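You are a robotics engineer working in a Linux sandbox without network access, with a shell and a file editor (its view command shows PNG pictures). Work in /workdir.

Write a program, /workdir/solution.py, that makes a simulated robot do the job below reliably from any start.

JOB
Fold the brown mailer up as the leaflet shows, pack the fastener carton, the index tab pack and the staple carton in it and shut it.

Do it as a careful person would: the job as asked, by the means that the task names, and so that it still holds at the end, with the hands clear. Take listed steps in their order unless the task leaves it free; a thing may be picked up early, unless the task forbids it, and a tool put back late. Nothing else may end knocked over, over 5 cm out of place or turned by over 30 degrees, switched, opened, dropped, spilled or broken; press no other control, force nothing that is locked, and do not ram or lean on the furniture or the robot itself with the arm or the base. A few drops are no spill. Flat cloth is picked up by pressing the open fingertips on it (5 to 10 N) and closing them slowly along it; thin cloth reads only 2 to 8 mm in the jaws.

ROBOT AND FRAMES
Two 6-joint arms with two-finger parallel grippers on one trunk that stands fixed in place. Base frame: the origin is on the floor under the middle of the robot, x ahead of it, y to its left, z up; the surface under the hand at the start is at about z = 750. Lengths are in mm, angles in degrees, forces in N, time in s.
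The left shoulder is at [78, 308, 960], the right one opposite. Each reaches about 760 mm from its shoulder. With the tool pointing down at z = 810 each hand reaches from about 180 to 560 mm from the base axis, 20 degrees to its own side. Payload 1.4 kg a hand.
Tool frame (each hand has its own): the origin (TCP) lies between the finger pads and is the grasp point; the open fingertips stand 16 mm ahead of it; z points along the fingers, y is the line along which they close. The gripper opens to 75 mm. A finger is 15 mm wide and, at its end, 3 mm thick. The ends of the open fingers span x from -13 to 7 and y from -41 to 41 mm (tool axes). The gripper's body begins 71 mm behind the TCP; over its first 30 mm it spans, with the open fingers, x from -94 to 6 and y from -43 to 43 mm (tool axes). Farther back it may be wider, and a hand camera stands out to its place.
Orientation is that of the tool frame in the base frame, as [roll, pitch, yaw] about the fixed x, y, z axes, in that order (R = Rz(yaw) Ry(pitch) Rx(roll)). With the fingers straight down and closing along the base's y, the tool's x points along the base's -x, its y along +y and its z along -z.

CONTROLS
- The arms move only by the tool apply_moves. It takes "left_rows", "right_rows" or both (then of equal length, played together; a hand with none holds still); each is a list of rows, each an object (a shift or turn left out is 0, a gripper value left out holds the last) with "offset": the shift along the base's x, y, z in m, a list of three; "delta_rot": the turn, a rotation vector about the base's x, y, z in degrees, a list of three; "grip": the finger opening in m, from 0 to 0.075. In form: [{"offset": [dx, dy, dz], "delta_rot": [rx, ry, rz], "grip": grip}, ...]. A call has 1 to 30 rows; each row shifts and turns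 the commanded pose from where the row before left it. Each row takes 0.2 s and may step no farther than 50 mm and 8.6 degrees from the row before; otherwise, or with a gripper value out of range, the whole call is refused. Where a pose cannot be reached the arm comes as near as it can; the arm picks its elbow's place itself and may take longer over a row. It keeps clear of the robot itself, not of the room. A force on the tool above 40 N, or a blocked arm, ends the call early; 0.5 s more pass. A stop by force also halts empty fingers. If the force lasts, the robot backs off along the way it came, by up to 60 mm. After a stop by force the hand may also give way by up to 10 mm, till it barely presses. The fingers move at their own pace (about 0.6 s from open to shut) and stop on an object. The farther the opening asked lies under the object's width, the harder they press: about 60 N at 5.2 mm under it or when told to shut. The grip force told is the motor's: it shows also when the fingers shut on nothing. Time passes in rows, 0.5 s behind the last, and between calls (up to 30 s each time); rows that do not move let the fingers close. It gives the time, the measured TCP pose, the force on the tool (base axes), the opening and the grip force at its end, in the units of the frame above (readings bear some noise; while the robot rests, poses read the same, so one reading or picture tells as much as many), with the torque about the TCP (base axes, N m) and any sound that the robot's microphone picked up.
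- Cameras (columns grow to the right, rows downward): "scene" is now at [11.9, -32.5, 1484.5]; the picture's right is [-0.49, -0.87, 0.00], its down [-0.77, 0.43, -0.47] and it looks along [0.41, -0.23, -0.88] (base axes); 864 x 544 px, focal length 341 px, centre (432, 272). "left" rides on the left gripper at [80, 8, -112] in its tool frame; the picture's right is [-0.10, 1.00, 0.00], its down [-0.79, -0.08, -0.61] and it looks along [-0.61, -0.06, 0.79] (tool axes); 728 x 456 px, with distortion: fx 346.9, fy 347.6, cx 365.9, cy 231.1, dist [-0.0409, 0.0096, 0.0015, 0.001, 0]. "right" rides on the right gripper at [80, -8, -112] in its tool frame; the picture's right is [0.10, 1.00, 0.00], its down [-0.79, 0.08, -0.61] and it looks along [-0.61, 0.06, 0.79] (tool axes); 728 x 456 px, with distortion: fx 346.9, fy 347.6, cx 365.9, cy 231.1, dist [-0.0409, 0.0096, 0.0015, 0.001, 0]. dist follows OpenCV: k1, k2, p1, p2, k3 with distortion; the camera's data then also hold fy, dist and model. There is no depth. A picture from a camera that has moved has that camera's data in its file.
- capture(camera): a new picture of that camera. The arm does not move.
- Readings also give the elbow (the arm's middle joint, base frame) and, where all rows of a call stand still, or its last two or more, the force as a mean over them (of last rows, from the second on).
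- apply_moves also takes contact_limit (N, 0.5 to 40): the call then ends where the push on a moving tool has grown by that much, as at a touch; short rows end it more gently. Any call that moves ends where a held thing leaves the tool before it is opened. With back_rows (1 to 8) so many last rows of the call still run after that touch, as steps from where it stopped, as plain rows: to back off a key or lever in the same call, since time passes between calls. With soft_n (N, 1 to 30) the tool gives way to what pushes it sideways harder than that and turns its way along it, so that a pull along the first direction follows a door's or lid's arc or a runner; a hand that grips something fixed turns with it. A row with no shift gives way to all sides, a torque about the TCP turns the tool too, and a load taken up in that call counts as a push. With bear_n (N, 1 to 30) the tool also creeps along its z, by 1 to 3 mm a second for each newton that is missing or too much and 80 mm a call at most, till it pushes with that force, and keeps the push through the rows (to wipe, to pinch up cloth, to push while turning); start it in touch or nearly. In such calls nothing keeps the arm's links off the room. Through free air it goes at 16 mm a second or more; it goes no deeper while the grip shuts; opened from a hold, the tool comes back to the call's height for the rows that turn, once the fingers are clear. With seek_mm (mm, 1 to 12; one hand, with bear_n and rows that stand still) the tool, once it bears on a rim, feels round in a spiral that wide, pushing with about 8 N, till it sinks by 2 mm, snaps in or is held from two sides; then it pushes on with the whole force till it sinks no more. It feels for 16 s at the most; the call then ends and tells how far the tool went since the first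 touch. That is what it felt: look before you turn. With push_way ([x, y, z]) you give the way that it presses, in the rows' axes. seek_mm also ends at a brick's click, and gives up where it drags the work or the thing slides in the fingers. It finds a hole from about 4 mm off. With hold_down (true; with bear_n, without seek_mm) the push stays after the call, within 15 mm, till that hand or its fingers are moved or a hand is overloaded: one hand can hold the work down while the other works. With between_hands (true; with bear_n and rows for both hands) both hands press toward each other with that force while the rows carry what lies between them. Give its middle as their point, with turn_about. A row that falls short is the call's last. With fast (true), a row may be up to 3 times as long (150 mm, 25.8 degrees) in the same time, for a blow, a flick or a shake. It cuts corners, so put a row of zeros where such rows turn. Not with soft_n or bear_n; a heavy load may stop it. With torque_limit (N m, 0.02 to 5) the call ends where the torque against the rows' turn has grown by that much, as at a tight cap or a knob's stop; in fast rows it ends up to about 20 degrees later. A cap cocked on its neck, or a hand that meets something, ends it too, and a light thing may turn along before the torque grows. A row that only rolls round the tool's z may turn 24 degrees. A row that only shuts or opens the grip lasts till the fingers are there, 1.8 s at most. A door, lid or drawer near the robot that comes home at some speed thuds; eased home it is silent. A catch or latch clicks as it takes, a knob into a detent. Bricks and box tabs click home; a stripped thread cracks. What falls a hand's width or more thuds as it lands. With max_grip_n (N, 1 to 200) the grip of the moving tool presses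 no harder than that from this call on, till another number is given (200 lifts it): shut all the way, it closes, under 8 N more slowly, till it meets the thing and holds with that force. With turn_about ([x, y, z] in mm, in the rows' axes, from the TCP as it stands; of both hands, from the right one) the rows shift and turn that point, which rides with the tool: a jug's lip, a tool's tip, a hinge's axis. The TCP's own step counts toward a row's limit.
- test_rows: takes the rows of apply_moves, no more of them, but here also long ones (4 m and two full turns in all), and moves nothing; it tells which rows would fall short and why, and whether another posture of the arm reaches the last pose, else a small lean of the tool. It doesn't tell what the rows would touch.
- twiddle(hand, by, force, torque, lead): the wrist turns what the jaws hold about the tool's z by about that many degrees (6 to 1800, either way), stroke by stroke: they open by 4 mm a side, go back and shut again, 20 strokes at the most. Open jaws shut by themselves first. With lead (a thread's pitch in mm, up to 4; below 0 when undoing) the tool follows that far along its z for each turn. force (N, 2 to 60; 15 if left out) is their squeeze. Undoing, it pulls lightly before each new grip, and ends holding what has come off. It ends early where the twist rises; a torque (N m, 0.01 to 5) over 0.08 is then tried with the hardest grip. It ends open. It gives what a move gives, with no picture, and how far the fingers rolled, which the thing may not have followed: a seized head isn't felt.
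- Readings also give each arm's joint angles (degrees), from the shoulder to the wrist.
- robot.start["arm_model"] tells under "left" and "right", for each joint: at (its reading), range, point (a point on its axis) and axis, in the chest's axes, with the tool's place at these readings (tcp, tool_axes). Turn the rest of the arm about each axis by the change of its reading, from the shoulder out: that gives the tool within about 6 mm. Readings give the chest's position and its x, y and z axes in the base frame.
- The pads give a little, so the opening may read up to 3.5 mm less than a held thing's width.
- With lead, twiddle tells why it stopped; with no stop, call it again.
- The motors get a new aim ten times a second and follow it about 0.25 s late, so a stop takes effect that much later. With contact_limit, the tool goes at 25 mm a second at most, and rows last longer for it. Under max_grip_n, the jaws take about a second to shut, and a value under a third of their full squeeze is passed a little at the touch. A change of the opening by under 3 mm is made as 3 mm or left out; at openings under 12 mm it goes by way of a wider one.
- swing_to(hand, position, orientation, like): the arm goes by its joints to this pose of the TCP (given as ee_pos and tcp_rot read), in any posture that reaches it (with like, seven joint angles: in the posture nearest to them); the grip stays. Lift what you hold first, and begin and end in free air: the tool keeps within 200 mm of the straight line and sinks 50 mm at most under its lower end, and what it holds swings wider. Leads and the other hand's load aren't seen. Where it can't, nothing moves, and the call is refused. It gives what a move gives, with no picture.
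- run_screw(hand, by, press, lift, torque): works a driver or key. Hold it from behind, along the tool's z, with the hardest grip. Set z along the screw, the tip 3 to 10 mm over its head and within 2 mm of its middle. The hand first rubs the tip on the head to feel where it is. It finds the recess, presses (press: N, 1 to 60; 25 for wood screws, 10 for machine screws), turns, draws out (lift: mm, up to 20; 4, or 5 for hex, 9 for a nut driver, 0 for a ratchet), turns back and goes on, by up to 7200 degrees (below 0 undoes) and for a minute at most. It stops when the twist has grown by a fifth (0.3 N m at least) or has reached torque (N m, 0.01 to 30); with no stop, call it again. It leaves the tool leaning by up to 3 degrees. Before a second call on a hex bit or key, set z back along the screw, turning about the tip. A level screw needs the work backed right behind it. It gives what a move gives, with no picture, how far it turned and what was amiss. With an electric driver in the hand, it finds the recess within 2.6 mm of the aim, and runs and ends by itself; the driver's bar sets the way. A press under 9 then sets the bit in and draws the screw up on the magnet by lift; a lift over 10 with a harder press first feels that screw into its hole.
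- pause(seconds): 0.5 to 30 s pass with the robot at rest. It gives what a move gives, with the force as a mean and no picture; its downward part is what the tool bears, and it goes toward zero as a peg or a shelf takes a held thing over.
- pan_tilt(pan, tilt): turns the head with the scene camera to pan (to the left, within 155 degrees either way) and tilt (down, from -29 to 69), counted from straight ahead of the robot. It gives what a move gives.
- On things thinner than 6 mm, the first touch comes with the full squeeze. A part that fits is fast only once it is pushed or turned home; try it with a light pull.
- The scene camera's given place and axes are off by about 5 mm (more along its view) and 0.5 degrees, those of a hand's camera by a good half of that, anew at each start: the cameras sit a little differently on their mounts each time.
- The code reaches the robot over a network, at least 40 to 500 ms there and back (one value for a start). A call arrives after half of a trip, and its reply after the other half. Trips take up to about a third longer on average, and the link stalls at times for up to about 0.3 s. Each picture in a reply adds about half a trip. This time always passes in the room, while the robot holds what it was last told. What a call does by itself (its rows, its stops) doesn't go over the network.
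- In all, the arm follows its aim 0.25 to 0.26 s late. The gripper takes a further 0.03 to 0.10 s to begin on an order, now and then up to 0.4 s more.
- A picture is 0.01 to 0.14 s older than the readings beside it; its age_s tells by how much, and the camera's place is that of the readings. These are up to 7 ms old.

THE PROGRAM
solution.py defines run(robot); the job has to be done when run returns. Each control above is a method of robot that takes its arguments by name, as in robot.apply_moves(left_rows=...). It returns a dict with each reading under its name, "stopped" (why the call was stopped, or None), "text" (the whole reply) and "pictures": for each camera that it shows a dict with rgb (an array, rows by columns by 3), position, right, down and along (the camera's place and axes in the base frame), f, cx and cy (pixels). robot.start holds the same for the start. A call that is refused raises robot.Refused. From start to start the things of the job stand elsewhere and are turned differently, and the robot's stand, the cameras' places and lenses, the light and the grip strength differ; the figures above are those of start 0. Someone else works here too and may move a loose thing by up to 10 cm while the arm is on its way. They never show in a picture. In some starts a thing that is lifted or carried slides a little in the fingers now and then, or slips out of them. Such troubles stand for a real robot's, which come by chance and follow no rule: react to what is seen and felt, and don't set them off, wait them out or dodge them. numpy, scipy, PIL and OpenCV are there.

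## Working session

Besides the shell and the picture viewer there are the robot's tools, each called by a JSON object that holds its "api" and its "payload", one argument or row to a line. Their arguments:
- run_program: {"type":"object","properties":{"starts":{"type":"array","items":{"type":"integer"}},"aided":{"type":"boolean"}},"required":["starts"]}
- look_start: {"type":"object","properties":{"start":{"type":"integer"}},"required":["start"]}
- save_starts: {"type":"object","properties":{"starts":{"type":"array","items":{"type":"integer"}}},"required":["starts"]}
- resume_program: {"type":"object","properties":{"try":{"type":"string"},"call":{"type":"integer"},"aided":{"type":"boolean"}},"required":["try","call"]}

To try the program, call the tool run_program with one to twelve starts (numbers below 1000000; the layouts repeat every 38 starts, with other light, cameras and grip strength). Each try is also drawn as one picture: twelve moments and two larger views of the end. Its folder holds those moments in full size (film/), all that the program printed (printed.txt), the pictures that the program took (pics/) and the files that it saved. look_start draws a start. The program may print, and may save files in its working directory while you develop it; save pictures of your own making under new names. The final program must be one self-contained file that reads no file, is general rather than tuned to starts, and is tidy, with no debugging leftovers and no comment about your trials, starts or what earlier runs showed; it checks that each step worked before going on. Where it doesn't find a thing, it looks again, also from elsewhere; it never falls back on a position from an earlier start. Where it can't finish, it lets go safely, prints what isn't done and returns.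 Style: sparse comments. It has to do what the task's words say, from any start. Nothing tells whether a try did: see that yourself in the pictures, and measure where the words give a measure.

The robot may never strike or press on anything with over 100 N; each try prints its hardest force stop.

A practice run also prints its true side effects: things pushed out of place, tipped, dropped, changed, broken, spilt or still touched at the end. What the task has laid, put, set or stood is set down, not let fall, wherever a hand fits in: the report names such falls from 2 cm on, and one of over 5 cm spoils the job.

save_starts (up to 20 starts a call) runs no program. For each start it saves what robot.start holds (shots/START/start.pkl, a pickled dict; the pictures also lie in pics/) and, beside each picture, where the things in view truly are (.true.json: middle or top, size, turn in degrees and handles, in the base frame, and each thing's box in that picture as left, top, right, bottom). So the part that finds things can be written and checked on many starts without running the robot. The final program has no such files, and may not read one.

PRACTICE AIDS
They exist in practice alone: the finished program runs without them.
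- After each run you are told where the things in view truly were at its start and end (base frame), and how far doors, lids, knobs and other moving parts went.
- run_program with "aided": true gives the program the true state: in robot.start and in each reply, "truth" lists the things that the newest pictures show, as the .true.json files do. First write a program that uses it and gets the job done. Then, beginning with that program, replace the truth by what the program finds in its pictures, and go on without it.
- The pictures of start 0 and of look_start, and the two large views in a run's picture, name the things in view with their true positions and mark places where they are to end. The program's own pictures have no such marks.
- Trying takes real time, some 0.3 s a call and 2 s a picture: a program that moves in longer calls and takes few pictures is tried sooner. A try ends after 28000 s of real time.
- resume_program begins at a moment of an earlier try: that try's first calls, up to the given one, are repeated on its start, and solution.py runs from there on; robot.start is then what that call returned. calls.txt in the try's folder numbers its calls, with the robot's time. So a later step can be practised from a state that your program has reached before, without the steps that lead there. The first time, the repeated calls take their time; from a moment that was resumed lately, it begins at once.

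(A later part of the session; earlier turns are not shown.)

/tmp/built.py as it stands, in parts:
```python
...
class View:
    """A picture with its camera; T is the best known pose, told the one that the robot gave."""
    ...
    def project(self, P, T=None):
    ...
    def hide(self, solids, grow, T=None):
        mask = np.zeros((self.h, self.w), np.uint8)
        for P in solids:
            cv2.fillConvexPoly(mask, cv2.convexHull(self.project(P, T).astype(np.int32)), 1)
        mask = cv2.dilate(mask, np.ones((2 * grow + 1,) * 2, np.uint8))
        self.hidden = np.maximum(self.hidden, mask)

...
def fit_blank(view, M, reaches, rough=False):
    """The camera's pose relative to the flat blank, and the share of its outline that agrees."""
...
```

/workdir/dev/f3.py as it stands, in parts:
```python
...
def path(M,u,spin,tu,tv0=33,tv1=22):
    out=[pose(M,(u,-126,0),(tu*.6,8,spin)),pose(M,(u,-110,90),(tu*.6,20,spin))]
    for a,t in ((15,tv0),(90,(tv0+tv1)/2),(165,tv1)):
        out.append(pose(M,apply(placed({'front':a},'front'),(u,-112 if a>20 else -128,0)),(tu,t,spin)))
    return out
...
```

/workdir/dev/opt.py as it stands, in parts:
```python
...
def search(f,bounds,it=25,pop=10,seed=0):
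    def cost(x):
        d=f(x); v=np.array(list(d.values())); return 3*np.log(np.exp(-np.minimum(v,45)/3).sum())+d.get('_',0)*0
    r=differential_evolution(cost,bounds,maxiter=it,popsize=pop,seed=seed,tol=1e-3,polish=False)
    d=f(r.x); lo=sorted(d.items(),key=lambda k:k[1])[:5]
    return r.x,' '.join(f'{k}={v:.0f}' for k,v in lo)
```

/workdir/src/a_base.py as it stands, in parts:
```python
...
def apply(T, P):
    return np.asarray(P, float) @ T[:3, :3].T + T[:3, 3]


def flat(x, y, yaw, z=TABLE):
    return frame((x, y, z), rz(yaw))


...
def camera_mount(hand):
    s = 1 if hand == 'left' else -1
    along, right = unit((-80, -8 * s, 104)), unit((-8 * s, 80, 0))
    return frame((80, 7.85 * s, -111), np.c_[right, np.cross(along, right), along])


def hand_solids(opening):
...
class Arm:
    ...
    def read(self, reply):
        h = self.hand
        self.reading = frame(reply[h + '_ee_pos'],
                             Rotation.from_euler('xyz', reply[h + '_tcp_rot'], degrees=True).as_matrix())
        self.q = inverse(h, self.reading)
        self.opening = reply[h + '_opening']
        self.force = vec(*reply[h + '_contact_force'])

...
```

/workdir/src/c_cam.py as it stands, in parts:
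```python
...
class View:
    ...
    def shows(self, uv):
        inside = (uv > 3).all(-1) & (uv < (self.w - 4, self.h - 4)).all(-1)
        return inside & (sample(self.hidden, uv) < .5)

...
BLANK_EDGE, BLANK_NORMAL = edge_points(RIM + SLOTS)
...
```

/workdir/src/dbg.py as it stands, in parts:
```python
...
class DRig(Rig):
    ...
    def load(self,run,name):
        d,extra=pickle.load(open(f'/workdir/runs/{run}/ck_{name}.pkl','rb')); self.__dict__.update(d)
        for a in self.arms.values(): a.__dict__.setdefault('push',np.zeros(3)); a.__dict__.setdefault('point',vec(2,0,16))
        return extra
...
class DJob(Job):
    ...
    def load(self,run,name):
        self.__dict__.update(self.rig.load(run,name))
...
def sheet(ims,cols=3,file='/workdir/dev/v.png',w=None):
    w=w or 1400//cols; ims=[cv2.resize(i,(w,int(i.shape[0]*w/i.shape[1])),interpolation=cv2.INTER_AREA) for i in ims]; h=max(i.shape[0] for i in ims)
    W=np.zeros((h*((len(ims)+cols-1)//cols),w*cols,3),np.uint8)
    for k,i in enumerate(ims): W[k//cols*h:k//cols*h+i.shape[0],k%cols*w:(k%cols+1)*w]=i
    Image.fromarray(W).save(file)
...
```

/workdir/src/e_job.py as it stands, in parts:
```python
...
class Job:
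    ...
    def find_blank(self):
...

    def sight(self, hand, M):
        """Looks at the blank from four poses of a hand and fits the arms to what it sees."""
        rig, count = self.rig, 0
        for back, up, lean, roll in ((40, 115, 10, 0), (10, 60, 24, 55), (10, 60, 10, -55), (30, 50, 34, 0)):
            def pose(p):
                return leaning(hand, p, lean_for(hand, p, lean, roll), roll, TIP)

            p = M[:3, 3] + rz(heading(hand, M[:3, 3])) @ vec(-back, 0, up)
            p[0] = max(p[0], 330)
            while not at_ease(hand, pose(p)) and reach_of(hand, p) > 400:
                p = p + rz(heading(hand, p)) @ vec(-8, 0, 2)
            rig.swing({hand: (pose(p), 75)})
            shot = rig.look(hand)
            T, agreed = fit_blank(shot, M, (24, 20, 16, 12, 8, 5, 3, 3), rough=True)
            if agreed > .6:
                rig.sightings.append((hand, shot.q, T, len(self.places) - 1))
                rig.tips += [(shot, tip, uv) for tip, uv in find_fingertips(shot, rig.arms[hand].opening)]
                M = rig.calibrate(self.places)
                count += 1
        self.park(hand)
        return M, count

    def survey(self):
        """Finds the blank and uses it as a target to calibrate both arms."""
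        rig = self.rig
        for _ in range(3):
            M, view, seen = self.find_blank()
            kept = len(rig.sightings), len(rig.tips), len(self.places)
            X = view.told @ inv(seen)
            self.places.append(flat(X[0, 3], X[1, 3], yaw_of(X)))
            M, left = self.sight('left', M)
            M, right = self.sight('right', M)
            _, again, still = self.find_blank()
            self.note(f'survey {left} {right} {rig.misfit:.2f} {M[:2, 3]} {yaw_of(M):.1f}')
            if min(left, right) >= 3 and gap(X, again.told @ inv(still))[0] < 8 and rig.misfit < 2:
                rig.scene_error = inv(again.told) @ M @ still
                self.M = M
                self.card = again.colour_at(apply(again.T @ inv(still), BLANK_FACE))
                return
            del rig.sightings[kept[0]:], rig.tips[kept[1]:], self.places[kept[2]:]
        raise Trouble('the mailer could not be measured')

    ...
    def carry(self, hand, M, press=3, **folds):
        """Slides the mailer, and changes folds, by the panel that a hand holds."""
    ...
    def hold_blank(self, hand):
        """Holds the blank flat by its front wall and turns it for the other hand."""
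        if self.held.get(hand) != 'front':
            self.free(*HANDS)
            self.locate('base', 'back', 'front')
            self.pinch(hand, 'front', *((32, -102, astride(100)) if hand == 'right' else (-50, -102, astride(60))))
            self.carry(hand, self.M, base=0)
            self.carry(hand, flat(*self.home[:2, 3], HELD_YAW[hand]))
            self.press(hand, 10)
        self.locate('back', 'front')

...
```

```bash
cd /workdir && cat src/c_cam.py
```

```text
from b_box import *


# ---------------------------------------------------------------- pictures

def sample(img, uv, border=None):
    shape = uv.shape[:-1]
    uv = uv.reshape(1, -1, 2) if uv.ndim == 2 else uv
    how = dict(borderMode=cv2.BORDER_REPLICATE) if border is None else dict(borderValue=border)
    out = cv2.remap(img, uv.astype(np.float32), None, cv2.INTER_LINEAR, **how)
    return out.reshape(shape + img.shape[2:])


class View:
    """A picture with its camera; T is the best known pose, told the one that the robot gave."""

    def __init__(self, name, data):
        self.name = name
        self.rgb = data['rgb']
        self.h, self.w = self.rgb.shape[:2]
        u, _, vt = np.linalg.svd(np.array([data['right'], data['down'], data['along']], float).T)
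        self.T = self.told = frame(data['position'], u @ vt)
        self.f = vec(data['f'], data.get('fy', data['f']))
        self.centre = vec(data['cx'], data['cy'])
        self.dist = vec(*data.get('dist', [0] * 5))
        self.soft = cv2.GaussianBlur(self.rgb.astype(np.float32), (0, 0), 0.7)
        self.hidden = np.zeros((self.h, self.w), np.float32)

    def project(self, P, T=None):
        T = self.T if T is None else T
        c = (P - T[:3, 3]) @ T[:3, :3]
        z = np.maximum(c[..., 2], 1e-3)
        x, y = c[..., 0] / z, c[..., 1] / z
        k1, k2, p1, p2, k3 = self.dist
        r2 = np.minimum(x * x + y * y, 3)
        k = 1 + r2 * (k1 + r2 * (k2 + r2 * k3))
        xy = np.stack([x * k + 2 * p1 * x * y + p2 * (r2 + 2 * x * x),
                       y * k + p1 * (r2 + 2 * y * y) + 2 * p2 * x * y], -1)
        return np.clip(xy * self.f + self.centre, -9000, 9000)

    def on_level(self, uv, z):
        K = np.array([[self.f[0], 0, self.centre[0]], [0, self.f[1], self.centre[1]], [0, 0, 1]])
        n = cv2.undistortPoints(np.asarray(uv, float).reshape(-1, 1, 2), K, self.dist).reshape(-1, 2)
        d = np.c_[n, np.ones(len(n))] @ self.T[:3, :3].T
        return self.T[:3, 3] + d * ((z - self.T[2, 3]) / d[:, 2:])

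    def shows(self, uv):
        inside = (uv > 3).all(-1) & (uv < (self.w - 4, self.h - 4)).all(-1)
        return inside & (sample(self.hidden, uv) < .5)

    def hide(self, solids, grow, T=None):
        mask = np.zeros((self.h, self.w), np.uint8)
        for P in solids:
            cv2.fillConvexPoly(mask, cv2.convexHull(self.project(P, T).astype(np.int32)), 1)
        mask = cv2.dilate(mask, np.ones((2 * grow + 1,) * 2, np.uint8))
        self.hidden = np.maximum(self.hidden, mask)

    def from_above(self, T, us, vs):
        """The picture laid out on the plane of the frame T; rows run along vs."""
        U, V = np.meshgrid(us, vs)
        return sample(self.soft, self.project(apply(T, np.stack([U, V, 0 * U], -1))), 0)

    def colour_at(self, P):
        uv = self.project(P)
        uv = uv[self.shows(uv)]
        if len(uv) < 5:
            raise Trouble('the mailer is out of sight')
        return np.median(sample(self.soft, uv), 0)

    def likeness(self, colour, shaded=False):
        """How much each pixel looks like the card; in shade it is darker and warmer."""
        d = np.log(self.soft + 6) - np.log(colour + 6).astype(np.float32)
        light = d.mean(-1)
        tint = d - light[..., None]
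        like = np.exp(-(tint ** 2).sum(-1) / (2 * .13 ** 2)) * np.clip((light + 1.1) / .6, 0, 1)
        if shaded:
            warm = np.exp(-((tint - (.13, 0, -.13)) ** 2).sum(-1) / (2 * .09 ** 2))
            like = np.maximum(like, warm * np.interp(light, (-1.55, -1.25, -.6, -.3), (0, 1, 1, 0)))
        return like.astype(np.float32)

    def learn_card(self, colour):
        self.log, self.like = np.log(self.soft + 6), self.likeness(colour, shaded=True)


# ---------------------------------------------------------------- the flat blank

NOTCH = arc((0, -126.2), 10, 90, 0) + [(89, -126.2)]
SLOTS = [[(84.5, v), (84.5, v + 22), (88.3, v + 22), (88.3, v), (84.5, v)] for v in (19.5, -41.5)]
RIM = [NOTCH, [(u, -v) for u, v in EAR[:0:-1]], [(145, -59), (162, -59)],
       [(164, -54.5), (234.5, -52.5), (234.5, -43)], [(234.5, -18), (234.5, 18)],
       [(234.5, 43), (234.5, 52.5), (164, 54.5)], [(162, 59), (145, 59)], EAR[1:], WING[1:], [(78, 242)] + FLAP[1:] + [(0, 299.9)]]


def edge_points(chains, step=4):
    """Points along the right half's cut edges and their mirror images, with outward normals."""
    points, normals = [], []
    for chain in chains:
        for a, b in zip(np.array(chain[:-1], float), np.array(chain[1:], float)):
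            n = max(1, round(np.linalg.norm(b - a) / step))
            t = unit(b - a)
            for k in range(n):
                p = a + (b - a) * (k + .5) / n
                for s in (1, -1):
                    points.append((s * p[0], p[1], CARD))
                    normals.append((s * t[1], -t[0], 0))
    return np.array(points), np.array(normals)


BLANK_EDGE, BLANK_NORMAL = edge_points(RIM + SLOTS)
BLANK_FACE = np.array([(u, v, CARD) for u in range(-70, 71, 10) for v in range(-100, 220, 10)], float)


def spot_blank(view):
    """Rough pose of the flat blank, by its outline in a top view of the desk."""
    step = 4.
    xs, ys = np.arange(-150, 1100, step), np.arange(-850, 700, step)
    top = view.from_above(flat(0, 0, 0, TABLE + CARD), xs, ys)
    light = np.log(top[..., 1] + top[..., 2] + 12)
    n = 85
    best = (-np.inf,)
    for yaw in np.arange(-180, 180, 3.):
        stencil = np.zeros((2 * n + 1,) * 2, np.float32)
        for s in (1, -1):
            ij = np.rint((BLANK_EDGE - 6 * s * BLANK_NORMAL) @ rz(yaw).T / step).astype(int) + n
            np.add.at(stencil, (ij[:, 1], ij[:, 0]), s)
        score = cv2.matchTemplate(light, stencil, cv2.TM_CCORR)
        j, i = np.unravel_index(score.argmax(), score.shape)
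        best = max(best, (score[j, i], xs[i + n], ys[j + n], yaw))
    return flat(*best[1:])


def swing_onto_blank(view, M, like, span=72):
    """Turns a camera's pose till the blank's outline roughly covers what the picture shows."""
    like = np.where(view.hidden > 0, np.nan, cv2.GaussianBlur(like, (0, 0), 3)).astype(np.float32)
    steps = np.arange(-span, span + 1, 4.)
    shifts = np.stack(np.meshgrid(steps, steps), -1).reshape(-1, 1, 2)
    inner, outer = (apply(M, (BLANK_EDGE + s * BLANK_NORMAL)[::3]) for s in (-4, 4))
    best = (-np.inf,)
    for roll in (-5, -2.5, 0, 2.5, 5):
        T = view.T @ frame(R=rz(roll))
        a, b = (sample(like, view.project(P, T)[None] + shifts, np.nan) for P in (inner, outer))
        score = np.nansum(a - b, 1)
        best = max(best, (score.max(), roll, *shifts[score.argmax(), 0]))
    _, roll, du, dv = best
    tilt = np.degrees(vec(.9 * dv, -.85 * du, 0) / view.f[0])
    return view.T @ frame(R=rz(roll) @ from_rotvec(tilt))


def find_edges(view, like, colour, uv, normal, reach):
    """For each point, how far along its normal the card ends, and whether an end was seen."""
    s = np.arange(-reach - 2, reach + 2.1, .5)
    line = uv[:, None] + normal[:, None] * s[None, :, None]
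    card, rgb = sample(like, line), sample(view.soft, line)
    strength = np.linalg.norm(rgb[:, 2:-6] - rgb[:, 6:-2], axis=-1) / np.linalg.norm(colour)
    strength *= np.clip(card[:, :-8] - .7 * card[:, 8:], 0, 1) * (sample(view.hidden, line)[:, 4:-4] < .5)
    s = s[4:-4]
    i, k = np.arange(len(uv)), np.argmax(strength * (1 - .4 * (s / reach) ** 2), 1)
    slope = np.linalg.norm(rgb[:, 3:-5] - rgb[:, 5:-3], axis=-1)
    w = np.maximum(slope - .5 * slope[i, k][:, None], 0) * (np.abs(s[None] - s[k][:, None]) <= 2)
    return (w * s).sum(1) / (w.sum(1) + 1e-9), (strength[i, k] > .06) & (k > 0) & (k < len(s) - 1)


def fit_blank(view, M, reaches, rough=False):
    """The camera's pose relative to the flat blank, and the share of its outline that agrees."""
    colour = view.colour_at(apply(M, BLANK_FACE))
    like = view.likeness(colour)
    T = inv(M) @ (swing_onto_blank(view, M, like) if rough else view.T)
    for reach in reaches:
        uv = view.project(BLANK_EDGE, T)
        seen = view.shows(uv)
        if seen.sum() < 40:
            return T, 0.
        P, N, uv = BLANK_EDGE[seen], BLANK_NORMAL[seen], uv[seen]
        along = view.project(P + np.cross((0, 0, .5), N), T) - uv
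        normal = along[:, ::-1] * (1, -1) / (np.linalg.norm(along, axis=1, keepdims=True) + 1e-9)
        normal *= np.sign((normal * (view.project(P + .5 * N, T) - uv)).sum(1, keepdims=True))
        d, found = find_edges(view, like, colour, uv, normal, reach)
        target = uv + normal * d[:, None]
        for _ in range(4):
            def miss(x):
                moved = frame(T[:3, 3] + x[:3], from_rotvec(x[3:]) @ T[:3, :3])
                return ((target - view.project(P, moved)) * normal).sum(1)
            r = miss(np.zeros(6))
            J = np.array([(r - miss(e)) / .05 for e in .05 * np.eye(6)]).T
            w = found / (1 + (r / max(.5, reach / 4)) ** 2)
            x = np.linalg.solve(J.T @ (J * w[:, None]) + np.diag([.02] * 3 + [.3] * 3), J.T @ (w * r))
            T = frame(T[:3, 3] + x[:3], from_rotvec(x[3:]) @ T[:3, :3])
    return T, (found & (np.abs(r) < 1)).mean()


def find_fingertips(view, opening):
    """Where the two fingertips stand out against the card: (tool point, pixel) pairs."""
    mount = camera_mount(view.name)
    grey = view.soft.sum(-1)
    found = []
    for s in (1, -1):
        tip = vec(6, s * (opening / 2 + 1.5), 15.3)
        uv = view.project(tip, mount)
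        u0, v0 = int(uv[0]) - 32, int(uv[1]) - 32
        patch = cv2.resize(grey[v0:v0 + 80, u0:u0 + 64], None, fx=4, fy=4, interpolation=cv2.INTER_CUBIC)
        bright, dark = np.percentile(patch, 70), np.percentile(patch[240:], 8)
        _, labels, stats, _ = cv2.connectedComponentsWithStats((patch < (bright + dark) / 2).astype(np.uint8))
        if bright < 1.6 * dark or len(stats) < 2:
            continue
        blob = labels == 1 + stats[1:, cv2.CC_STAT_AREA].argmax()
        top = np.flatnonzero(blob.any(1))[0]
        if top < 8 or top > 240 or not (16 < blob[top + 16].sum() < 64 and blob[top + 60].sum() < 130):
            continue
        u = np.nonzero(blob[top:top + 10])[1].mean()
        found.append((tip, vec(u0 + (u + .5) / 4 - .5, v0 + top / 4 - .5)))
    return found


# ---------------------------------------------------------------- the mailer at any stage

def rims(step=5):
    """Points round each panel: owner, place, outward normal, and the panel whose crease it lies on."""
    found = []
    for k, (name, panel) in enumerate(PANELS.items()):
        for a, b, n in zip(*panel.sides()):
            count = round(np.linalg.norm(b - a) / step)
            for p in a + (b - a) * (np.arange(count)[:, None] + .5) / max(count, 1):
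                crease = -1
                for j, (other, o) in enumerate(PANELS.items()):
                    on_line = o.outline[np.abs((o.outline - o.pivot[:2]) @ o.out[:2]) < .1] @ np.abs(o.out[1::-1])
                    if (name in (other, o.parent) and o.parent and abs((p - o.pivot[:2]) @ o.out[:2]) < .1
                            and on_line.min() < p @ np.abs(o.out[1::-1]) < on_line.max()):
                        crease = j
                found.append((k, *p, CARD / 2, *n, 0, crease))
    found = np.array(found)
    return found[:, 0].astype(int), found[:, 1:4], found[:, 4:7], found[:, 7].astype(int)


RIM_OWNER, RIM_POINT, RIM_NORMAL, RIM_CREASE = rims()
NAMES = list(PANELS)
SIDES = [panel.sides() for panel in PANELS.values()]


def frames_of(M, folds):
    T = {None: M}
    for name, panel in PANELS.items():
        T[name] = T[panel.parent] @ panel.fold(folds.get(name, 0))
    return np.array([T[name] for name in NAMES])


def carried(F, P):
    return np.einsum('nij,nj->ni', F[:, :3, :3], P) + F[:, :3, 3]


def first_hit(F, eye, P):
    """The panel that the ray from the eye through each point meets first, or -1."""
    near, which = np.full(len(P), np.inf), np.full(len(P), -1)
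    for k, (T, (A, _, N)) in enumerate(zip(F, SIDES)):
        o, d = apply(inv(T), eye), (P - eye) @ T[:3, :3]
        t = (np.copysign(CARD / 2, o[2]) + CARD / 2 - o[2]) / (d[:, 2] + 1e-9)
        inside = ((o[:2] + t[:, None] * d[:, :2]) @ N.T < (A * N).sum(1) + .6).all(1)
        hit = inside & (t > 0) & (t < near)
        near[hit], which[hit] = t[hit], k
    return which


class Edges:
    """The mailer's edges that should show in a picture."""

    def __init__(self, view, M, folds, only=None):
        F, eye = frames_of(M, folds), view.T[:3, 3]
        bent = np.array([abs(folds.get(name, 0)) > 30 for name in NAMES] + [True])
        keep = bent[RIM_CREASE] & (True if only is None else np.isin(RIM_OWNER, [NAMES.index(n) for n in only]))
        owner, local, outward = RIM_OWNER[keep], RIM_POINT[keep], RIM_NORMAL[keep]
        P, face = carried(F[owner], local), F[owner, :3, 2]
        out = np.einsum('nij,nj->ni', F[owner, :3, :3], outward)
        ray = (P - eye) / np.linalg.norm(P - eye, axis=1, keepdims=True)
        across = np.cross(ray, np.cross(face, out))
        across *= np.sign((across * out).sum(1, keepdims=True)) / (np.linalg.norm(across, axis=1, keepdims=True) + 1e-9)
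        lift = CARD / 2 * np.sign((across * face).sum(1))
        P, local = P + lift[:, None] * face, local + lift[:, None] * (0, 0, 1)
        pixel = np.linalg.norm(P - eye, axis=1, keepdims=True) / view.f[0]
        own = first_hit(F, eye, P - (CARD + pixel) * across) == owner
        beyond = first_hit(F, eye, P + (1.5 + 2 * pixel) * across)
        alike = (beyond >= 0) & (np.abs((F[beyond, :3, 2] * face).sum(1)) > .94)
        uv = view.project(P)
        keep = own & ~alike & view.shows(uv)
        self.owner, self.local, self.uv, self.clear = owner[keep], local[keep], uv[keep], beyond[keep] < 0
        along = view.project(P + .5 * np.cross(face, out))[keep] - self.uv
        self.normal = along[:, ::-1] * (1, -1) / (np.linalg.norm(along, axis=1, keepdims=True) + 1e-9)
        self.normal *= np.sign((self.normal * (view.project(P + across)[keep] - self.uv)).sum(1, keepdims=True))
        self.view = view

    def strength(self, s):
        """How much each point's surroundings, s pixels farther out, look like the card's edge."""
        view = self.view
        line = self.uv[:, None] + self.normal[:, None] * np.asarray(s, float)[None, :, None]
        step = self.normal[:, None]
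        a, b = sample(view.log, line - step), sample(view.log, line + step)
        inside, outside = sample(view.like, line - 2 * step), sample(view.like, line + 2 * step)
        cut = np.linalg.norm(a - b, axis=-1) * (sample(view.hidden, line) < .5)
        return cut * np.where(self.clear[:, None], np.clip(inside - .7 * outside, 0, 1), inside * outside)

    def find(self, reach):
        s = np.arange(-reach - 1, reach + 1.1, .5)
        e = self.strength(s)
        i, k = np.arange(len(e)), np.argmax(e * (1 - .4 * (s / reach) ** 2), 1)
        w = np.maximum(e - .6 * e[i, k][:, None], 0) * (np.abs(s[None] - s[k][:, None]) <= 2)
        self.target = self.uv + self.normal * ((w * s).sum(1) / (w.sum(1) + 1e-9))[:, None]
        self.found = (e[i, k] > .05) & (k > 0) & (k < len(s) - 1)

    def miss(self, F):
        return ((self.target - self.view.project(carried(F[self.owner], self.local))) * self.normal).sum(1)

    def score(self):
        return (np.clip(self.strength((-.7, 0, .7)).max(1) / .15, 0, 1) - .4).sum() if len(self.uv) else 0


def family(name):
    return [name] + [n for child, panel in PANELS.items() if panel.parent == name for n in family(child)]


def fit_mailer(view, M, folds, loose, reaches=(8, 6, 4, 3, 2)):
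    """Fits the mailer's place and the folds named in loose to a picture; also gives the share of edges that agree."""
    spread = vec(8, 8, 4, *[6] * len(loose))

    def state(x):
        return M @ frame((x[0], x[1], 0), rz(x[2])), {**folds, **{n: folds[n] + d for n, d in zip(loose, x[3:])}}

    x = 0 * spread
    for reach in reaches:
        edges = Edges(view, *state(x))
        if not len(edges.uv):
            raise Trouble('the mailer is out of sight')
        edges.find(reach)
        r = edges.miss(frames_of(*state(x)))
        J = np.array([(r - edges.miss(frames_of(*state(x + d)))) / .05 for d in .05 * np.eye(len(x))]).T
        step = 0 * x
        for _ in range(4):
            w = edges.found / (1 + ((r - J @ step) / max(.5, reach / 4)) ** 2)
            step = np.linalg.solve(J.T @ (J * w[:, None]) + np.diag(spread ** -2), J.T @ (w * r) - x / spread ** 2)
        x = x + step
    return *state(x), (edges.found & (np.abs(r - J @ step) < 1)).mean()


def seek_mailer(view, M, folds):
    """Rough place of a mailer that has been moved, by its outline."""
    edges = Edges(view, M, folds)
    P = carried(frames_of(np.eye(4), folds)[edges.owner], edges.local)[edges.clear][::2]
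    across, like = 3 * edges.normal[edges.clear][::2], cv2.GaussianBlur(view.like, (0, 0), 2)
    steps = np.arange(-140, 141, 7.)
    shifts = np.array([[(x, y, 0)] for x in steps for y in steps])
    best = (-np.inf,)
    for turn in range(-32, 33, 4):
        uv = view.project(apply(M @ frame(R=rz(turn)), P) + shifts)
        score = (sample(like, uv - across) - sample(like, uv + across)).sum(1)
        best = max(best, (score.max(), turn, score.argmax()))
    return shifted(M @ frame(R=rz(best[1])), shifts[best[2], 0])


def guesses(name):
    """The ways that a fold may lie, with those that go along with it."""
    if name == 'back':
        return [{'base': a * tipped, 'back': a} for tipped, most in ((0, 100), (1, 45)) for a in range(0, most, 3)]
    if name == 'lid':
        return [{'lid': a, 'flap': np.interp(a, (70, 84), (63, 90))} for a in range(-9, 100, 3)]
    return [{name: a} for a in range(-39, 125, 3)]


# ---------------------------------------------------------------- the goods

# Each carton's size, and sums of red, green and blue that are positive for its colour.
GOODS = {'fastener carton': ((100, 42, 17), [(-.5, -.5, .76), (0, -1, .9)]),
         'index tab pack': ((85, 45, 16), [(-1.5, 2.23, -1), (1, -.88, 0)]),
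         'staple carton': ((65, 38, 16), [(-1, .86, 0), (0, .93, -1)])}
BOARD = 8
COMPASS = np.array([(cosd(a), sind(a)) for a in range(0, 360, 10)])


def corners(size):
    return np.array([(a * size[0] / 2, b * size[1] / 2, c * size[2]) for a in (-1, 1) for b in (-1, 1) for c in (0, 1)])


def find_carton(view, name, level, near, within):
    """The frame of a lying carton's underside, by the outline of its colour; None where it doesn't show."""
    size, tests = GOODS[name]
    mask = (view.soft @ np.transpose(tests) > 2).all(-1) & (view.hidden < .5)
    mask = cv2.morphologyEx(mask.astype(np.uint8), cv2.MORPH_OPEN, np.ones((2, 2), np.uint8))
    glare = (view.soft[..., 2] > 140) & (view.soft[..., 2] > .88 * view.soft[..., 0])
    best = (4.5, None)
    for joined in (mask, mask | glare):
        labels = cv2.connectedComponents(cv2.dilate(joined, np.ones((3, 3), np.uint8)))[1] * mask
        for k in 1 + np.flatnonzero(np.bincount(labels.ravel())[1:] > 40):
            hull = cv2.convexHull(np.argwhere(labels == k)[:, ::-1].astype(np.float32))[:, 0] - .5
            centre, (a, b), turn = cv2.minAreaRect(view.on_level(hull, level + size[2])[:, :2].astype(np.float32))
            farthest = hull[(hull @ COMPASS.T).argmax(0)]
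            free = view.shows(farthest + 3 * COMPASS)
            if not (.7 < max(a, b) / size[0] < 1.6 and .6 < min(a, b) / size[1] < 2 and free.sum() > 20
                    and np.linalg.norm(np.subtract(centre, near)) < within):
                continue

            def miss(x):
                r = (view.project(apply(flat(*x, level), corners(size))) @ COMPASS.T).max(0) - (farthest * COMPASS).sum(1) - .5
                return np.where(r > 0, r / 2, r)[free]

            fit = least_squares(miss, (*centre, turn + 90 * (b > a)), loss='soft_l1', f_scale=.7)
            misfit = np.abs(fit.fun).mean() * np.linalg.norm(view.T[:3, 3] - (*centre, level)) / view.f[0]
            if misfit < best[0]:
                best = (misfit, flat(*fit.x, level))
    return best[1]
```

```bash
cd /workdir && for d in runs/069_start* runs/073_start*; do echo "${d:5} $(sed -n '/checkpoint s3/,/checkpoint s5/p' $d/out.txt | grep -E 'pinched front|ear -45|ear 28|ear 64|checkpoint s4' | python3 -c "
import sys,re
o=[]
for l in sys.stdin:
    if 'checkpoint' in l: o.append('||'); continue
    F=re.search(r' F=([\d.]+)',l); F=F[1] if F else '90'
    m=re.search(r'ear (\S+) (\S+) (\S+):',l)
    o.append(f'P{F}' if not m else f'F{F}' if m[1]=='-45' else f'[{F} {m[2]} {m[3]}]')
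print(' '.join(o))")"; done; grep -h survey runs/066_*/out.txt runs/069_*/out.txt runs/073_*/out.txt | awk '{print $4,$5}' | sort | uniq -c; ls runs/073_start112/pics | grep -v json | tr '\n' ' '
```

```text
069_start100 P90 F90 [90 -0.8 -1.2] [90 -0.7 1.3] || P85.8 F86.5 [86.5 -0.6 2.2] [86.5 -0.2 1.2]
069_start101 P90 F91.7 [91.8 -0.7 -0.5] [91.8 -0.5 1.3] || P90 F90 [90 -0.6 1.9] [90 -0.3 0.5]
069_start102 P90 F91.6 [91.7 -0.4 -2.6] [91.7 -0.4 -0.4] || P90 F90 [90 -0.7 0.9] [90 -0.4 0.3]
069_start103 P90 F92.6 [92.7 -0.6 -0.2] [92.7 -0.5 1.3] || P90 F92.4 [92.4 -0.6 1.4] [92.4 -0.2 1.1]
069_start85 P91.7 F92.5 [92.5 -0.5 -2.9] [92.6 -0.5 -0.7] || P90 F90 [90 -0.6 1.8] [90 -0.3 0.8]
069_start89 P90 F90 [90 -0.7 -5.3] [90 -0.8 -0.1] || P84.1 F84.3 [84.3 -0.6 2.4] [84.4 -0.2 1.0]
069_start94 P90 F90 [90 -0.6 -2.4] [90 -0.4 0.6] || P87.0 F87.4 [87.5 -0.7 0.6] [87.6 -0.5 0.3]
069_start95 P90 F90 [90 -0.5 -5.2] [90 -0.2 2.5] || P86.6 F86.7 [86.7 -0.6 1.5] [86.7 -0.5 0.2]
069_start96 P90 F90 [90 -0.5 -1.0] [90 -0.3 1.7] || P87.1 F87.0 [87.1 -0.6 1.7] [87.2 -0.4 0.3]
069_start97 P90 F90 [90 -0.8 -1.8] [90 -0.5 1.5] || P88.1 F90 [90 -0.6 1.9] [90 -0.3 -0.1]
069_start98 P90 F90 [90 -0.7 -3.3] [90 -0.6 1.0] || P87.0 F87.8 [87.9 -0.6 2.1] [88.0 -0.5 -0.0]
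069_start99 P90 F90 [90 -0.7 -0.5] [90 -0.5 1.0] || P84.7 F85.5 [85.5 -0.5 1.7] [85.5 -0.2 1.0]
073_start104 P90 F90 [90 -0.7 -1.2] [90 -0.6 1.2] || P90 F90 [90 -0.8 0.3] [90 -0.5 1.3]
073_start105 P90 F93.0 [92.7 -0.6 -2.6] [92.7 -0.3 2.3] || P90 F90 [90 -0.6 1.7] [91.6 -0.1 1.1]
073_start106 P91.9 F93.0 [93.0 -0.8 -2.0] [92.9 0.9 7.0] || P87.9 F90 [90 -0.8 -0.1] [90 -0.6 0.5]
073_start107 P90 F91.6 [91.7 -0.9 -1.8] [91.7 -0.6 1.2] || P90 F90 [90 -0.7 0.8] [90 -0.6 -0.2]
073_start108 P97.7 F99.5 [99.7 2.5 7.2] [97.6 2.5 13.2] P84.1 F84.2 [84.2 -0.8 0.0] [84.2 -0.5 2.3] || P82.3 F83.5 [83.5 -0.7 1.3] [83.4 -0.6 -0.4]
073_start109 P90 F90 [90 -0.8 -2.2] [90 -0.5 1.9] || P87.9 F90 [90 -0.7 1.4] [90 -0.3 1.3]
073_start110 P90 F90 [90 -0.6 -2.2] [90 -0.4 1.0] || P90 F90 [90 -0.7 1.1] [90 -0.1 1.3]
073_start111 P90 F90 [90 -0.5 -2.0] [90 -0.3 1.2] || P84.2 F85.7 [85.7 -0.6 1.8] [85.6 -0.5 -0.4]
073_start112 P90 F90 [90 -0.8 -0.1] [90 -0.6 1.8] || P85.5 F87.1 [87.1 -0.7 1.0] [87.2 -0.5 -1.4]
073_start113 P90 F90 [90 -0.4 -3.8] [90 -0.2 2.3] || P87.6 F87.6 [87.6 -0.6 2.0] [87.7 -0.3 -0.5]
073_start114 P90 F90 [90 -0.6 -3.8] [90 -0.7 -0.4] || P84.2 F84.6 [84.7 -0.7 1.3] [84.7 -0.3 2.0]
073_start115 P90 F90 [90 -0.7 -2.1] [90 -0.4 1.8] || P85.3 F85.3 [85.3 -0.5 2.1] [85.3 -0.2 0.5]
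      3 4 2
      2 4 3
     72 4 4
      1 place_blank:176 <
000_left.png 000_right.png 000_scene.png 003_scene.png 006_left.png 008_left.png 011_left.png 013_left.png 017_right.png 020_right.png 023_right.png 025_right.png 029_scene.png 031_scene.png 034_left.png 036_left.png 039_left.png 041_left.png 045_right.png 048_right.png 051_right.png 053_right.png 057_scene.png 059_scene.png 062_left.png 064_left.png 067_left.png 069_left.png 073_right.png 075_right.png 078_right.png 081_right.png 084_scene.png 085_scene.png 092_scene.png 094_left.png 097_left.png 099_left.png 102_left.png 105_right.png 108_right.png 110_right.png 112_right.png 116_scene.png 117_scene.png 135_scene.png 148_scene.png 150_scene.png 152_left.png 154_left.png 157_left.png 159_left.png 162_right.png 165_right.png 167_right.png 169_right.png 173_scene.png 186_scene.png 201_scene.png 204_scene.png 233_scene.png 236_scene.png 246_scene.png 265_scene.png 269_scene.png 277_scene.png 296_scene.png 297_scene.png 325_scene.png 326_scene.png 327_scene.png 340_scene.png 353_scene.png 368_scene.png 370_scene.png 379_scene.png 382_scene.png 385_scene.png 387_scene.png 389_scene.png 394_scene.png 400_scene.png 404_scene.png 408_scene.png 410_scene.png 414_scene.png 416_scene.png 424_scene.png 427_scene.png 429_scene.png 431_scene.png 435_scene.png 442_scene.png 450_scene.png 452_scene.png 454_left.png 455_left.png 460_left.png 461_left.png 466_scene.png 468_scene.png 471_left.png 480_scene.png 482_scene.png 484_left.png 485_left.png 489_left.png 490_left.png 495_scene.png 497_scene.png 501_left.png 510_scene.png 512_scene.png 514_left.png 515_left.png 519_left.png 520_left.png 529_scene.png 531_scene.png 536_left.png 541_scene.png 543_left.png 544_left.png 549_left.png 550_left.png 555_scene.png 557_scene.png 562_left.png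 568_scene.png 577_scene.png 592_scene.png 595_scene.png 600_scene.png 608_scene.png 618_scene.png 620_scene.png 636_scene.png 639_scene.png 642_scene.png 647_scene.png 654_scene.png 672_scene.png 675_scene.png 678_scene.png 683_scene.png 
```

```bash
cd /workdir && cat > dev/sv.py <<'E'
import sys,json; sys.path.insert(0,'src')
from dbg import *
run=sys.argv[1]; M=flat(*map(float,sys.argv[2].split(',')))
ims=[]
for n in sys.argv[3:]:
    d=json.load(open(f'runs/{run}/pics/{n}.json')); d['rgb']=np.array(Image.open(f'runs/{run}/pics/{n}.png').convert('RGB'))
    h=n.split('_')[1]; v=View(h,d); v.hide(hand_solids(75),12,camera_mount(h))
    T,a=fit_blank(v,M,(24,20,16,12,8,5,3,3),rough=True); print(n,round(a,2),gap(M@T,v.T))
    im=v.rgb.copy()
    for p in v.project(BLANK_EDGE,T): cv2.circle(im,tuple(p.astype(int)),1,(0,255,0),-1)
    for p in v.project(apply(M,BLANK_EDGE)): cv2.circle(im,tuple(p.astype(int)),0,(255,0,0),-1)
    ims.append(im)
sheet(ims,2)
E
python3 dev/sv.py 073_start112 396.5,-272.3,-84.2 017_right 020_right 023_right 025_right
```

```text
017_right 0.35 (np.float64(23.70345924397289), np.float64(4.54483819155066))
020_right 0.94 (np.float64(3.3968422246591103), np.float64(2.971546107517776))
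023_right 0.82 (np.float64(11.98868083549837), np.float64(2.763613212936001))
025_right 0.48 (np.float64(13.844855804919236), np.float64(3.710968061684442))
```

View /workdir/dev/v.png

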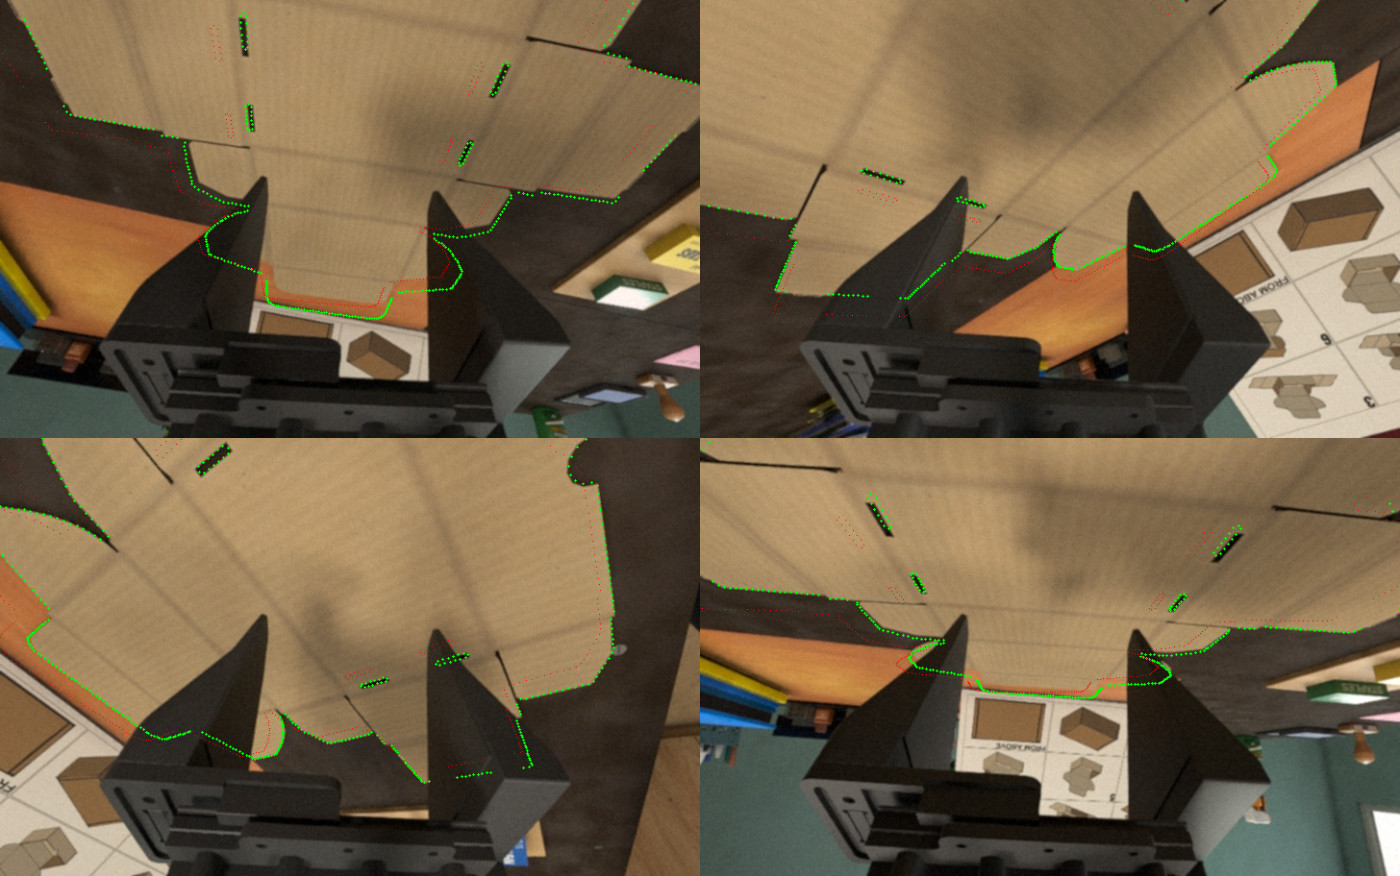

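```bash
cd /workdir && cat > dev/sv2.py <<'E'
import sys,json,glob,inspect; sys.path.insert(0,'src')
from dbg import *
import c_cam
src=inspect.getsource(fit_blank)
def variant(*pairs):
    s=src
    for a,b in pairs:
        assert a in s,a
        s=s.replace(a,b)
    d={}; exec(s,c_cam.__dict__,d); return d['fit_blank']
W=("w = found / (1","w = found * np.minimum(np.linalg.norm(along, axis=1), 1) ** (P_ if reach > 5 else 0) / (1")
V={'now':fit_blank,'len1':variant((W[0],W[1].replace('P_','1'))),'len2':variant((W[0],W[1].replace('P_','2'))),
   'near':variant(("seen = view.shows(uv)","seen = view.shows(uv) & ((BLANK_EDGE[:, 1] < 130) | (reach < 6))"))}
res={k:[] for k in V}; names=[]
for d in sorted(glob.glob('runs/073_*')+glob.glob('runs/069_*')):
    lines=[l for l in open(d+'/out.txt') if ' survey ' in l and l.startswith('#')]
    m=re.search(r'\[\s*(\S+)\s+(\S+)\] (\S+):',lines[0]); M=flat(*map(float,m.groups()))
    files=sorted(f for f in glob.glob(d+'/pics/*.json') if 'scene' not in f and '000_' not in f and 'true' not in f)[:8]
    for f in files:
        j=json.load(open(f)); j['rgb']=np.array(Image.open(f[:-4]+'png').convert('RGB'))
        h=f[:-5].split('_')[-1]; v=View(h,j); v.hide(hand_solids(75),12,camera_mount(h)); names.append(f[5:-5])
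        for k,fn in V.items(): res[k].append(fn(v,M,(24,20,16,12,8,5,3,3),rough=True)[1])
R=np.array(list(res.values())); np.set_printoptions(precision=2)
for k,r in zip(V,R): print(k,len(r),(r<.6).sum(),(r<.75).sum(),np.sort(r)[:8])
print('best',np.sort(R.max(0))[:8])
for i in np.flatnonzero(R.min(0)<.65): print(names[i],R[:,i])
E
time python3 dev/sv2.py
```

```text
now 192 4 4 [0.34 0.45 0.53 0.55 0.78 0.82 0.84 0.85]
len1 192 0 0 [0.78 0.82 0.84 0.85 0.85 0.85 0.85 0.85]
len2 192 0 0 [0.78 0.82 0.84 0.85 0.85 0.85 0.85 0.85]
near 192 0 0 [0.77 0.82 0.84 0.85 0.85 0.85 0.85 0.85]
best [0.78 0.82 0.84 0.85 0.85 0.85 0.85 0.85]
069_start99/pics/012_left [0.55 0.94 0.94 0.94]
073_start108/pics/026_right [0.45 0.94 0.94 0.94]
073_start112/pics/017_right [0.34 0.93 0.93 0.93]
073_start112/pics/025_right [0.53 0.95 0.94 0.94]
real	1m26.575s
user	1m25.998s
sys	0m4.368s
```

```bash
cd /workdir && python3 - <<'E'
p='src/c_cam.py'; s=open(p).read()
old="""        target = uv + normal * d[:, None]
        for _ in range(4):
"""
new="""        target = uv + normal * d[:, None]
        # Far edges crowd together in the picture; in a wide search they count only by their length there.
        weight = found * (np.minimum(np.linalg.norm(along, axis=1), 1) if reach > 5 else 1)
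        for _ in range(4):
"""
assert old in s; s=s.replace(old,new)
old="w = found / (1 + (r / max(.5, reach / 4)) ** 2)"
assert s.count(old)==1; s=s.replace(old,"w = weight / (1 + (r / max(.5, reach / 4)) ** 2)")
open(p,'w').write(s)

p='src/e_job.py'; s=open(p).read()
for old,new in (
("def sight(self, hand, M):","def sight(self, hand, M, turn):"),
("in ((40, 115, 10, 0), (10, 60, 24, 55), (10, 60, 10, -55), (30, 50, 34, 0)):","in ((40, 115, 10, turn), (10, 60, 24, 55), (10, 60, 10, -55), (30, 50, 34, -turn)):"),
("""        for _ in range(3):
            M, view, seen = self.find_blank()""","""        for turn in (0, 20, -20):
            M, view, seen = self.find_blank()"""),
("self.sight('left', M)","self.sight('left', M, turn)"),
("self.sight('right', M)","self.sight('right', M, turn)"),
("""            self.carry(hand, self.M, base=0)
""","""            # Where the wall leans in, its ears dip as they swing and catch on the side walls.
            self.carry(hand, self.M, base=0, front=min(self.folds['front'], 88))
"""),
):
    assert s.count(old)==1,old
    s=s.replace(old,new)
open(p,'w').write(s)
E
python3 dev/sv.py 073_start112 396.5,-272.3,-84.2 017_right 020_right 023_right 025_right
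for d in runs/066_* runs/069_* runs/073_*; do echo "${d:5} $(sed -n '/checkpoint s8/,/checkpoint s11/p' $d/out.txt | grep -E ' (carton|gripped|over) |left the tool|thud' | sed -E 's/^#[0-9]+ [0-9]+s //; s/^carton.*/c/; s/^gripped ([0-9]+).*/g\1/; s/^over ([0-9]+).*/o\1/; s/.*left the tool.*/SLIP/; s/.*thud.*/THUD/' | tr '\n' ' ')"; done | grep -vE ' c g4[0-9] o4[0-9] c g4[0-9] o4[0-9] c g3[0-9] o3[0-9] $'
```

```text
017_right 0.93 (np.float64(8.166849114866595), np.float64(2.6394091414182976))
020_right 0.94 (np.float64(3.3981958882560304), np.float64(2.971790958016979))
023_right 0.82 (np.float64(12.006348496843803), np.float64(2.76111709843546))
025_right 0.94 (np.float64(6.7859476750149925), np.float64(3.30521198565774))
066_start84 c g41 o41 c g44 o44 c c c g37 o37 
066_start85 
066_start89 
066_start93 c g41 SLIP o0 c g41 SLIP o0 c g41 o41 c g44 o44 c g37 SLIP o0 c g37 o37 
069_start103 
069_start85 c g41 o41 c g44 o43 c c c g37 o37 
073_start112 c g41 o41 c g43 o43 c g37 SLIP SLIP o0 c g37 o37 
```

```bash
cd /workdir && for r in 066_start93 073_start112; do sed -n '/checkpoint s8/,/checkpoint s11/p' runs/$r/out.txt | grep -E ' (carton|gripped|over|down)|left the tool|heard' | sed -E 's/ (F|B|lfe|rfe|lbe|rbe|lo|ro|lt|rt|li|ri|L)=[-0-9.]+//g; s/  +/ /g; s/; the commanded.*//' | cut -c1-170; echo; done
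```

```text
#354 675s carton [335.7 285.4 758. ] 84.5 [328.6 288.3 758. ] 87.1: M=378,-134,751 -72 t0 
#363 686s gripped 41.5: M=378,-134,751 -72 t0 
 !! 366 stopped in row 1 (left hand): the held thing left the tool
#373 698s over 0.0: M=378,-134,751 -72 t0 L[ -3.4 1.9 108.1]o0
#384 719s carton [329.9 287.2 758. ] 83.8 [321.7 290.4 758. ] 87.1: M=378,-134,751 -72 t0 
#392 730s gripped 41.4: M=378,-134,751 -72 t0 
 !! 395 stopped in row 6 (left hand): the held thing left the tool
#400 739s over 0.5: M=378,-134,751 -72 t0 L[ -4.7 2.5 107.1]o0
#408 758s carton [295.9 251.5 758. ] 90.8 [290.7 253.3 758. ] 89.1: M=378,-134,751 -72 t0 
#415 767s gripped 41.5: M=378,-134,751 -72 t0 
#424 777s over 41.5: M=378,-134,751 -72 t0 L[ -4.2 2.7 106.5]o42
#429 784s down: M=378,-134,751 -72 t0 L[-6.4 0.5 4.8]o42
#438 803s carton [419.7 287.1 758. ] 88.9 [413.7 291.1 758. ] 90.2: M=378,-134,751 -72 t0 
#447 814s gripped 44.2: M=378,-134,751 -72 t0 
#456 826s over 44.2: M=378,-134,751 -72 t0 L[ -6.4 2.3 107.1]o44
#459 830s down: M=378,-134,751 -72 t0 L[-3.9 2.3 23.1]o44
#468 849s carton [504.6 290.6 758. ] 90.6 [498.9 293.2 758. ] 93.8: M=378,-134,751 -72 t0 
#476 859s gripped 37.2: M=378,-134,751 -72 t0 
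 !! 479 stopped in row 6 (left hand): the held thing left the tool
#484 870s over 0.0: M=378,-134,751 -72 t0 L[ -4.7 2.1 108.3]o0
#492 888s carton [432. 256.7 758. ] 95.9 [426.5 257.7 758. ] 97.0: M=378,-134,751 -72 t0 
#501 899s gripped 37.3: M=378,-134,751 -72 t0 
#509 909s over 37.3: M=378,-134,751 -72 t0 L[ -4.4 2.6 108.3]o37
#514 916s down: M=378,-134,751 -72 t0 L[-6.3 -0.3 37.9]o37

#419 866s carton [364.4 81.1 758. ] 85.4 [362.6 88.1 758. ] 86.8: M=367,-124,751 -70 t0 L[-275. 89.3 90.2]o75
#428 879s gripped 41.3: M=367,-124,751 -70 t0 L[-219.8 58.7 9.6]o41
#435 888s over 41.3: M=367,-124,751 -70 t0 L[ -4.7 1.4 107.2]o41
#440 895s down: M=367,-124,751 -70 t0 L[-5.5 3.4 8.2]o41
#449 915s carton [448.7 81.8 758. ] 89.7 [448.5 89. 758. ] 90.2: M=367,-124,751 -70 t0 L[-252.4 162.3 88.4]o75
#457 927s gripped 43.8: M=367,-124,751 -70 t0 L[-192.6 141. 8. ]o44
#465 937s over 43.8: M=367,-124,751 -70 t0 L[ -3.6 1.8 107.1]o44
#470 944s down: M=367,-124,751 -70 t0 L[-4.2 0.1 22.4]o44
#479 964s carton [533.4 83.1 758. ] 92.1 [535.6 88.3 758. ] 93.7: M=367,-124,751 -70 t0 L[-224.4 239.9 89.3]o75
#489 978s gripped 37.4: M=367,-124,751 -70 t0 L[-162. 224.7 7.4]o37
 !! 490 stopped in row 5 (left hand): the held thing left the tool
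 !! 491 stopped in row 1 (left hand): the held thing left the tool
#500 993s over 0.0: M=367,-124,751 -70 t0 L[ -2.1 0.1 106.4]o0
#508 1012s carton [521.5 141.7 758. ] 92.4 [523.6 148.2 758. ] 93.2: M=367,-124,751 -70 t0 
#517 1025s gripped 37.1: M=367,-124,751 -70 t0 L[-224.6 228.7 7.5]o37
#526 1037s over 37.1: M=367,-124,751 -70 t0 L[ -4.6 1.6 105.6]o37
#528 1040s down: M=367,-124,751 -70 t0 L[-6. 1.7 35.7]o37
```

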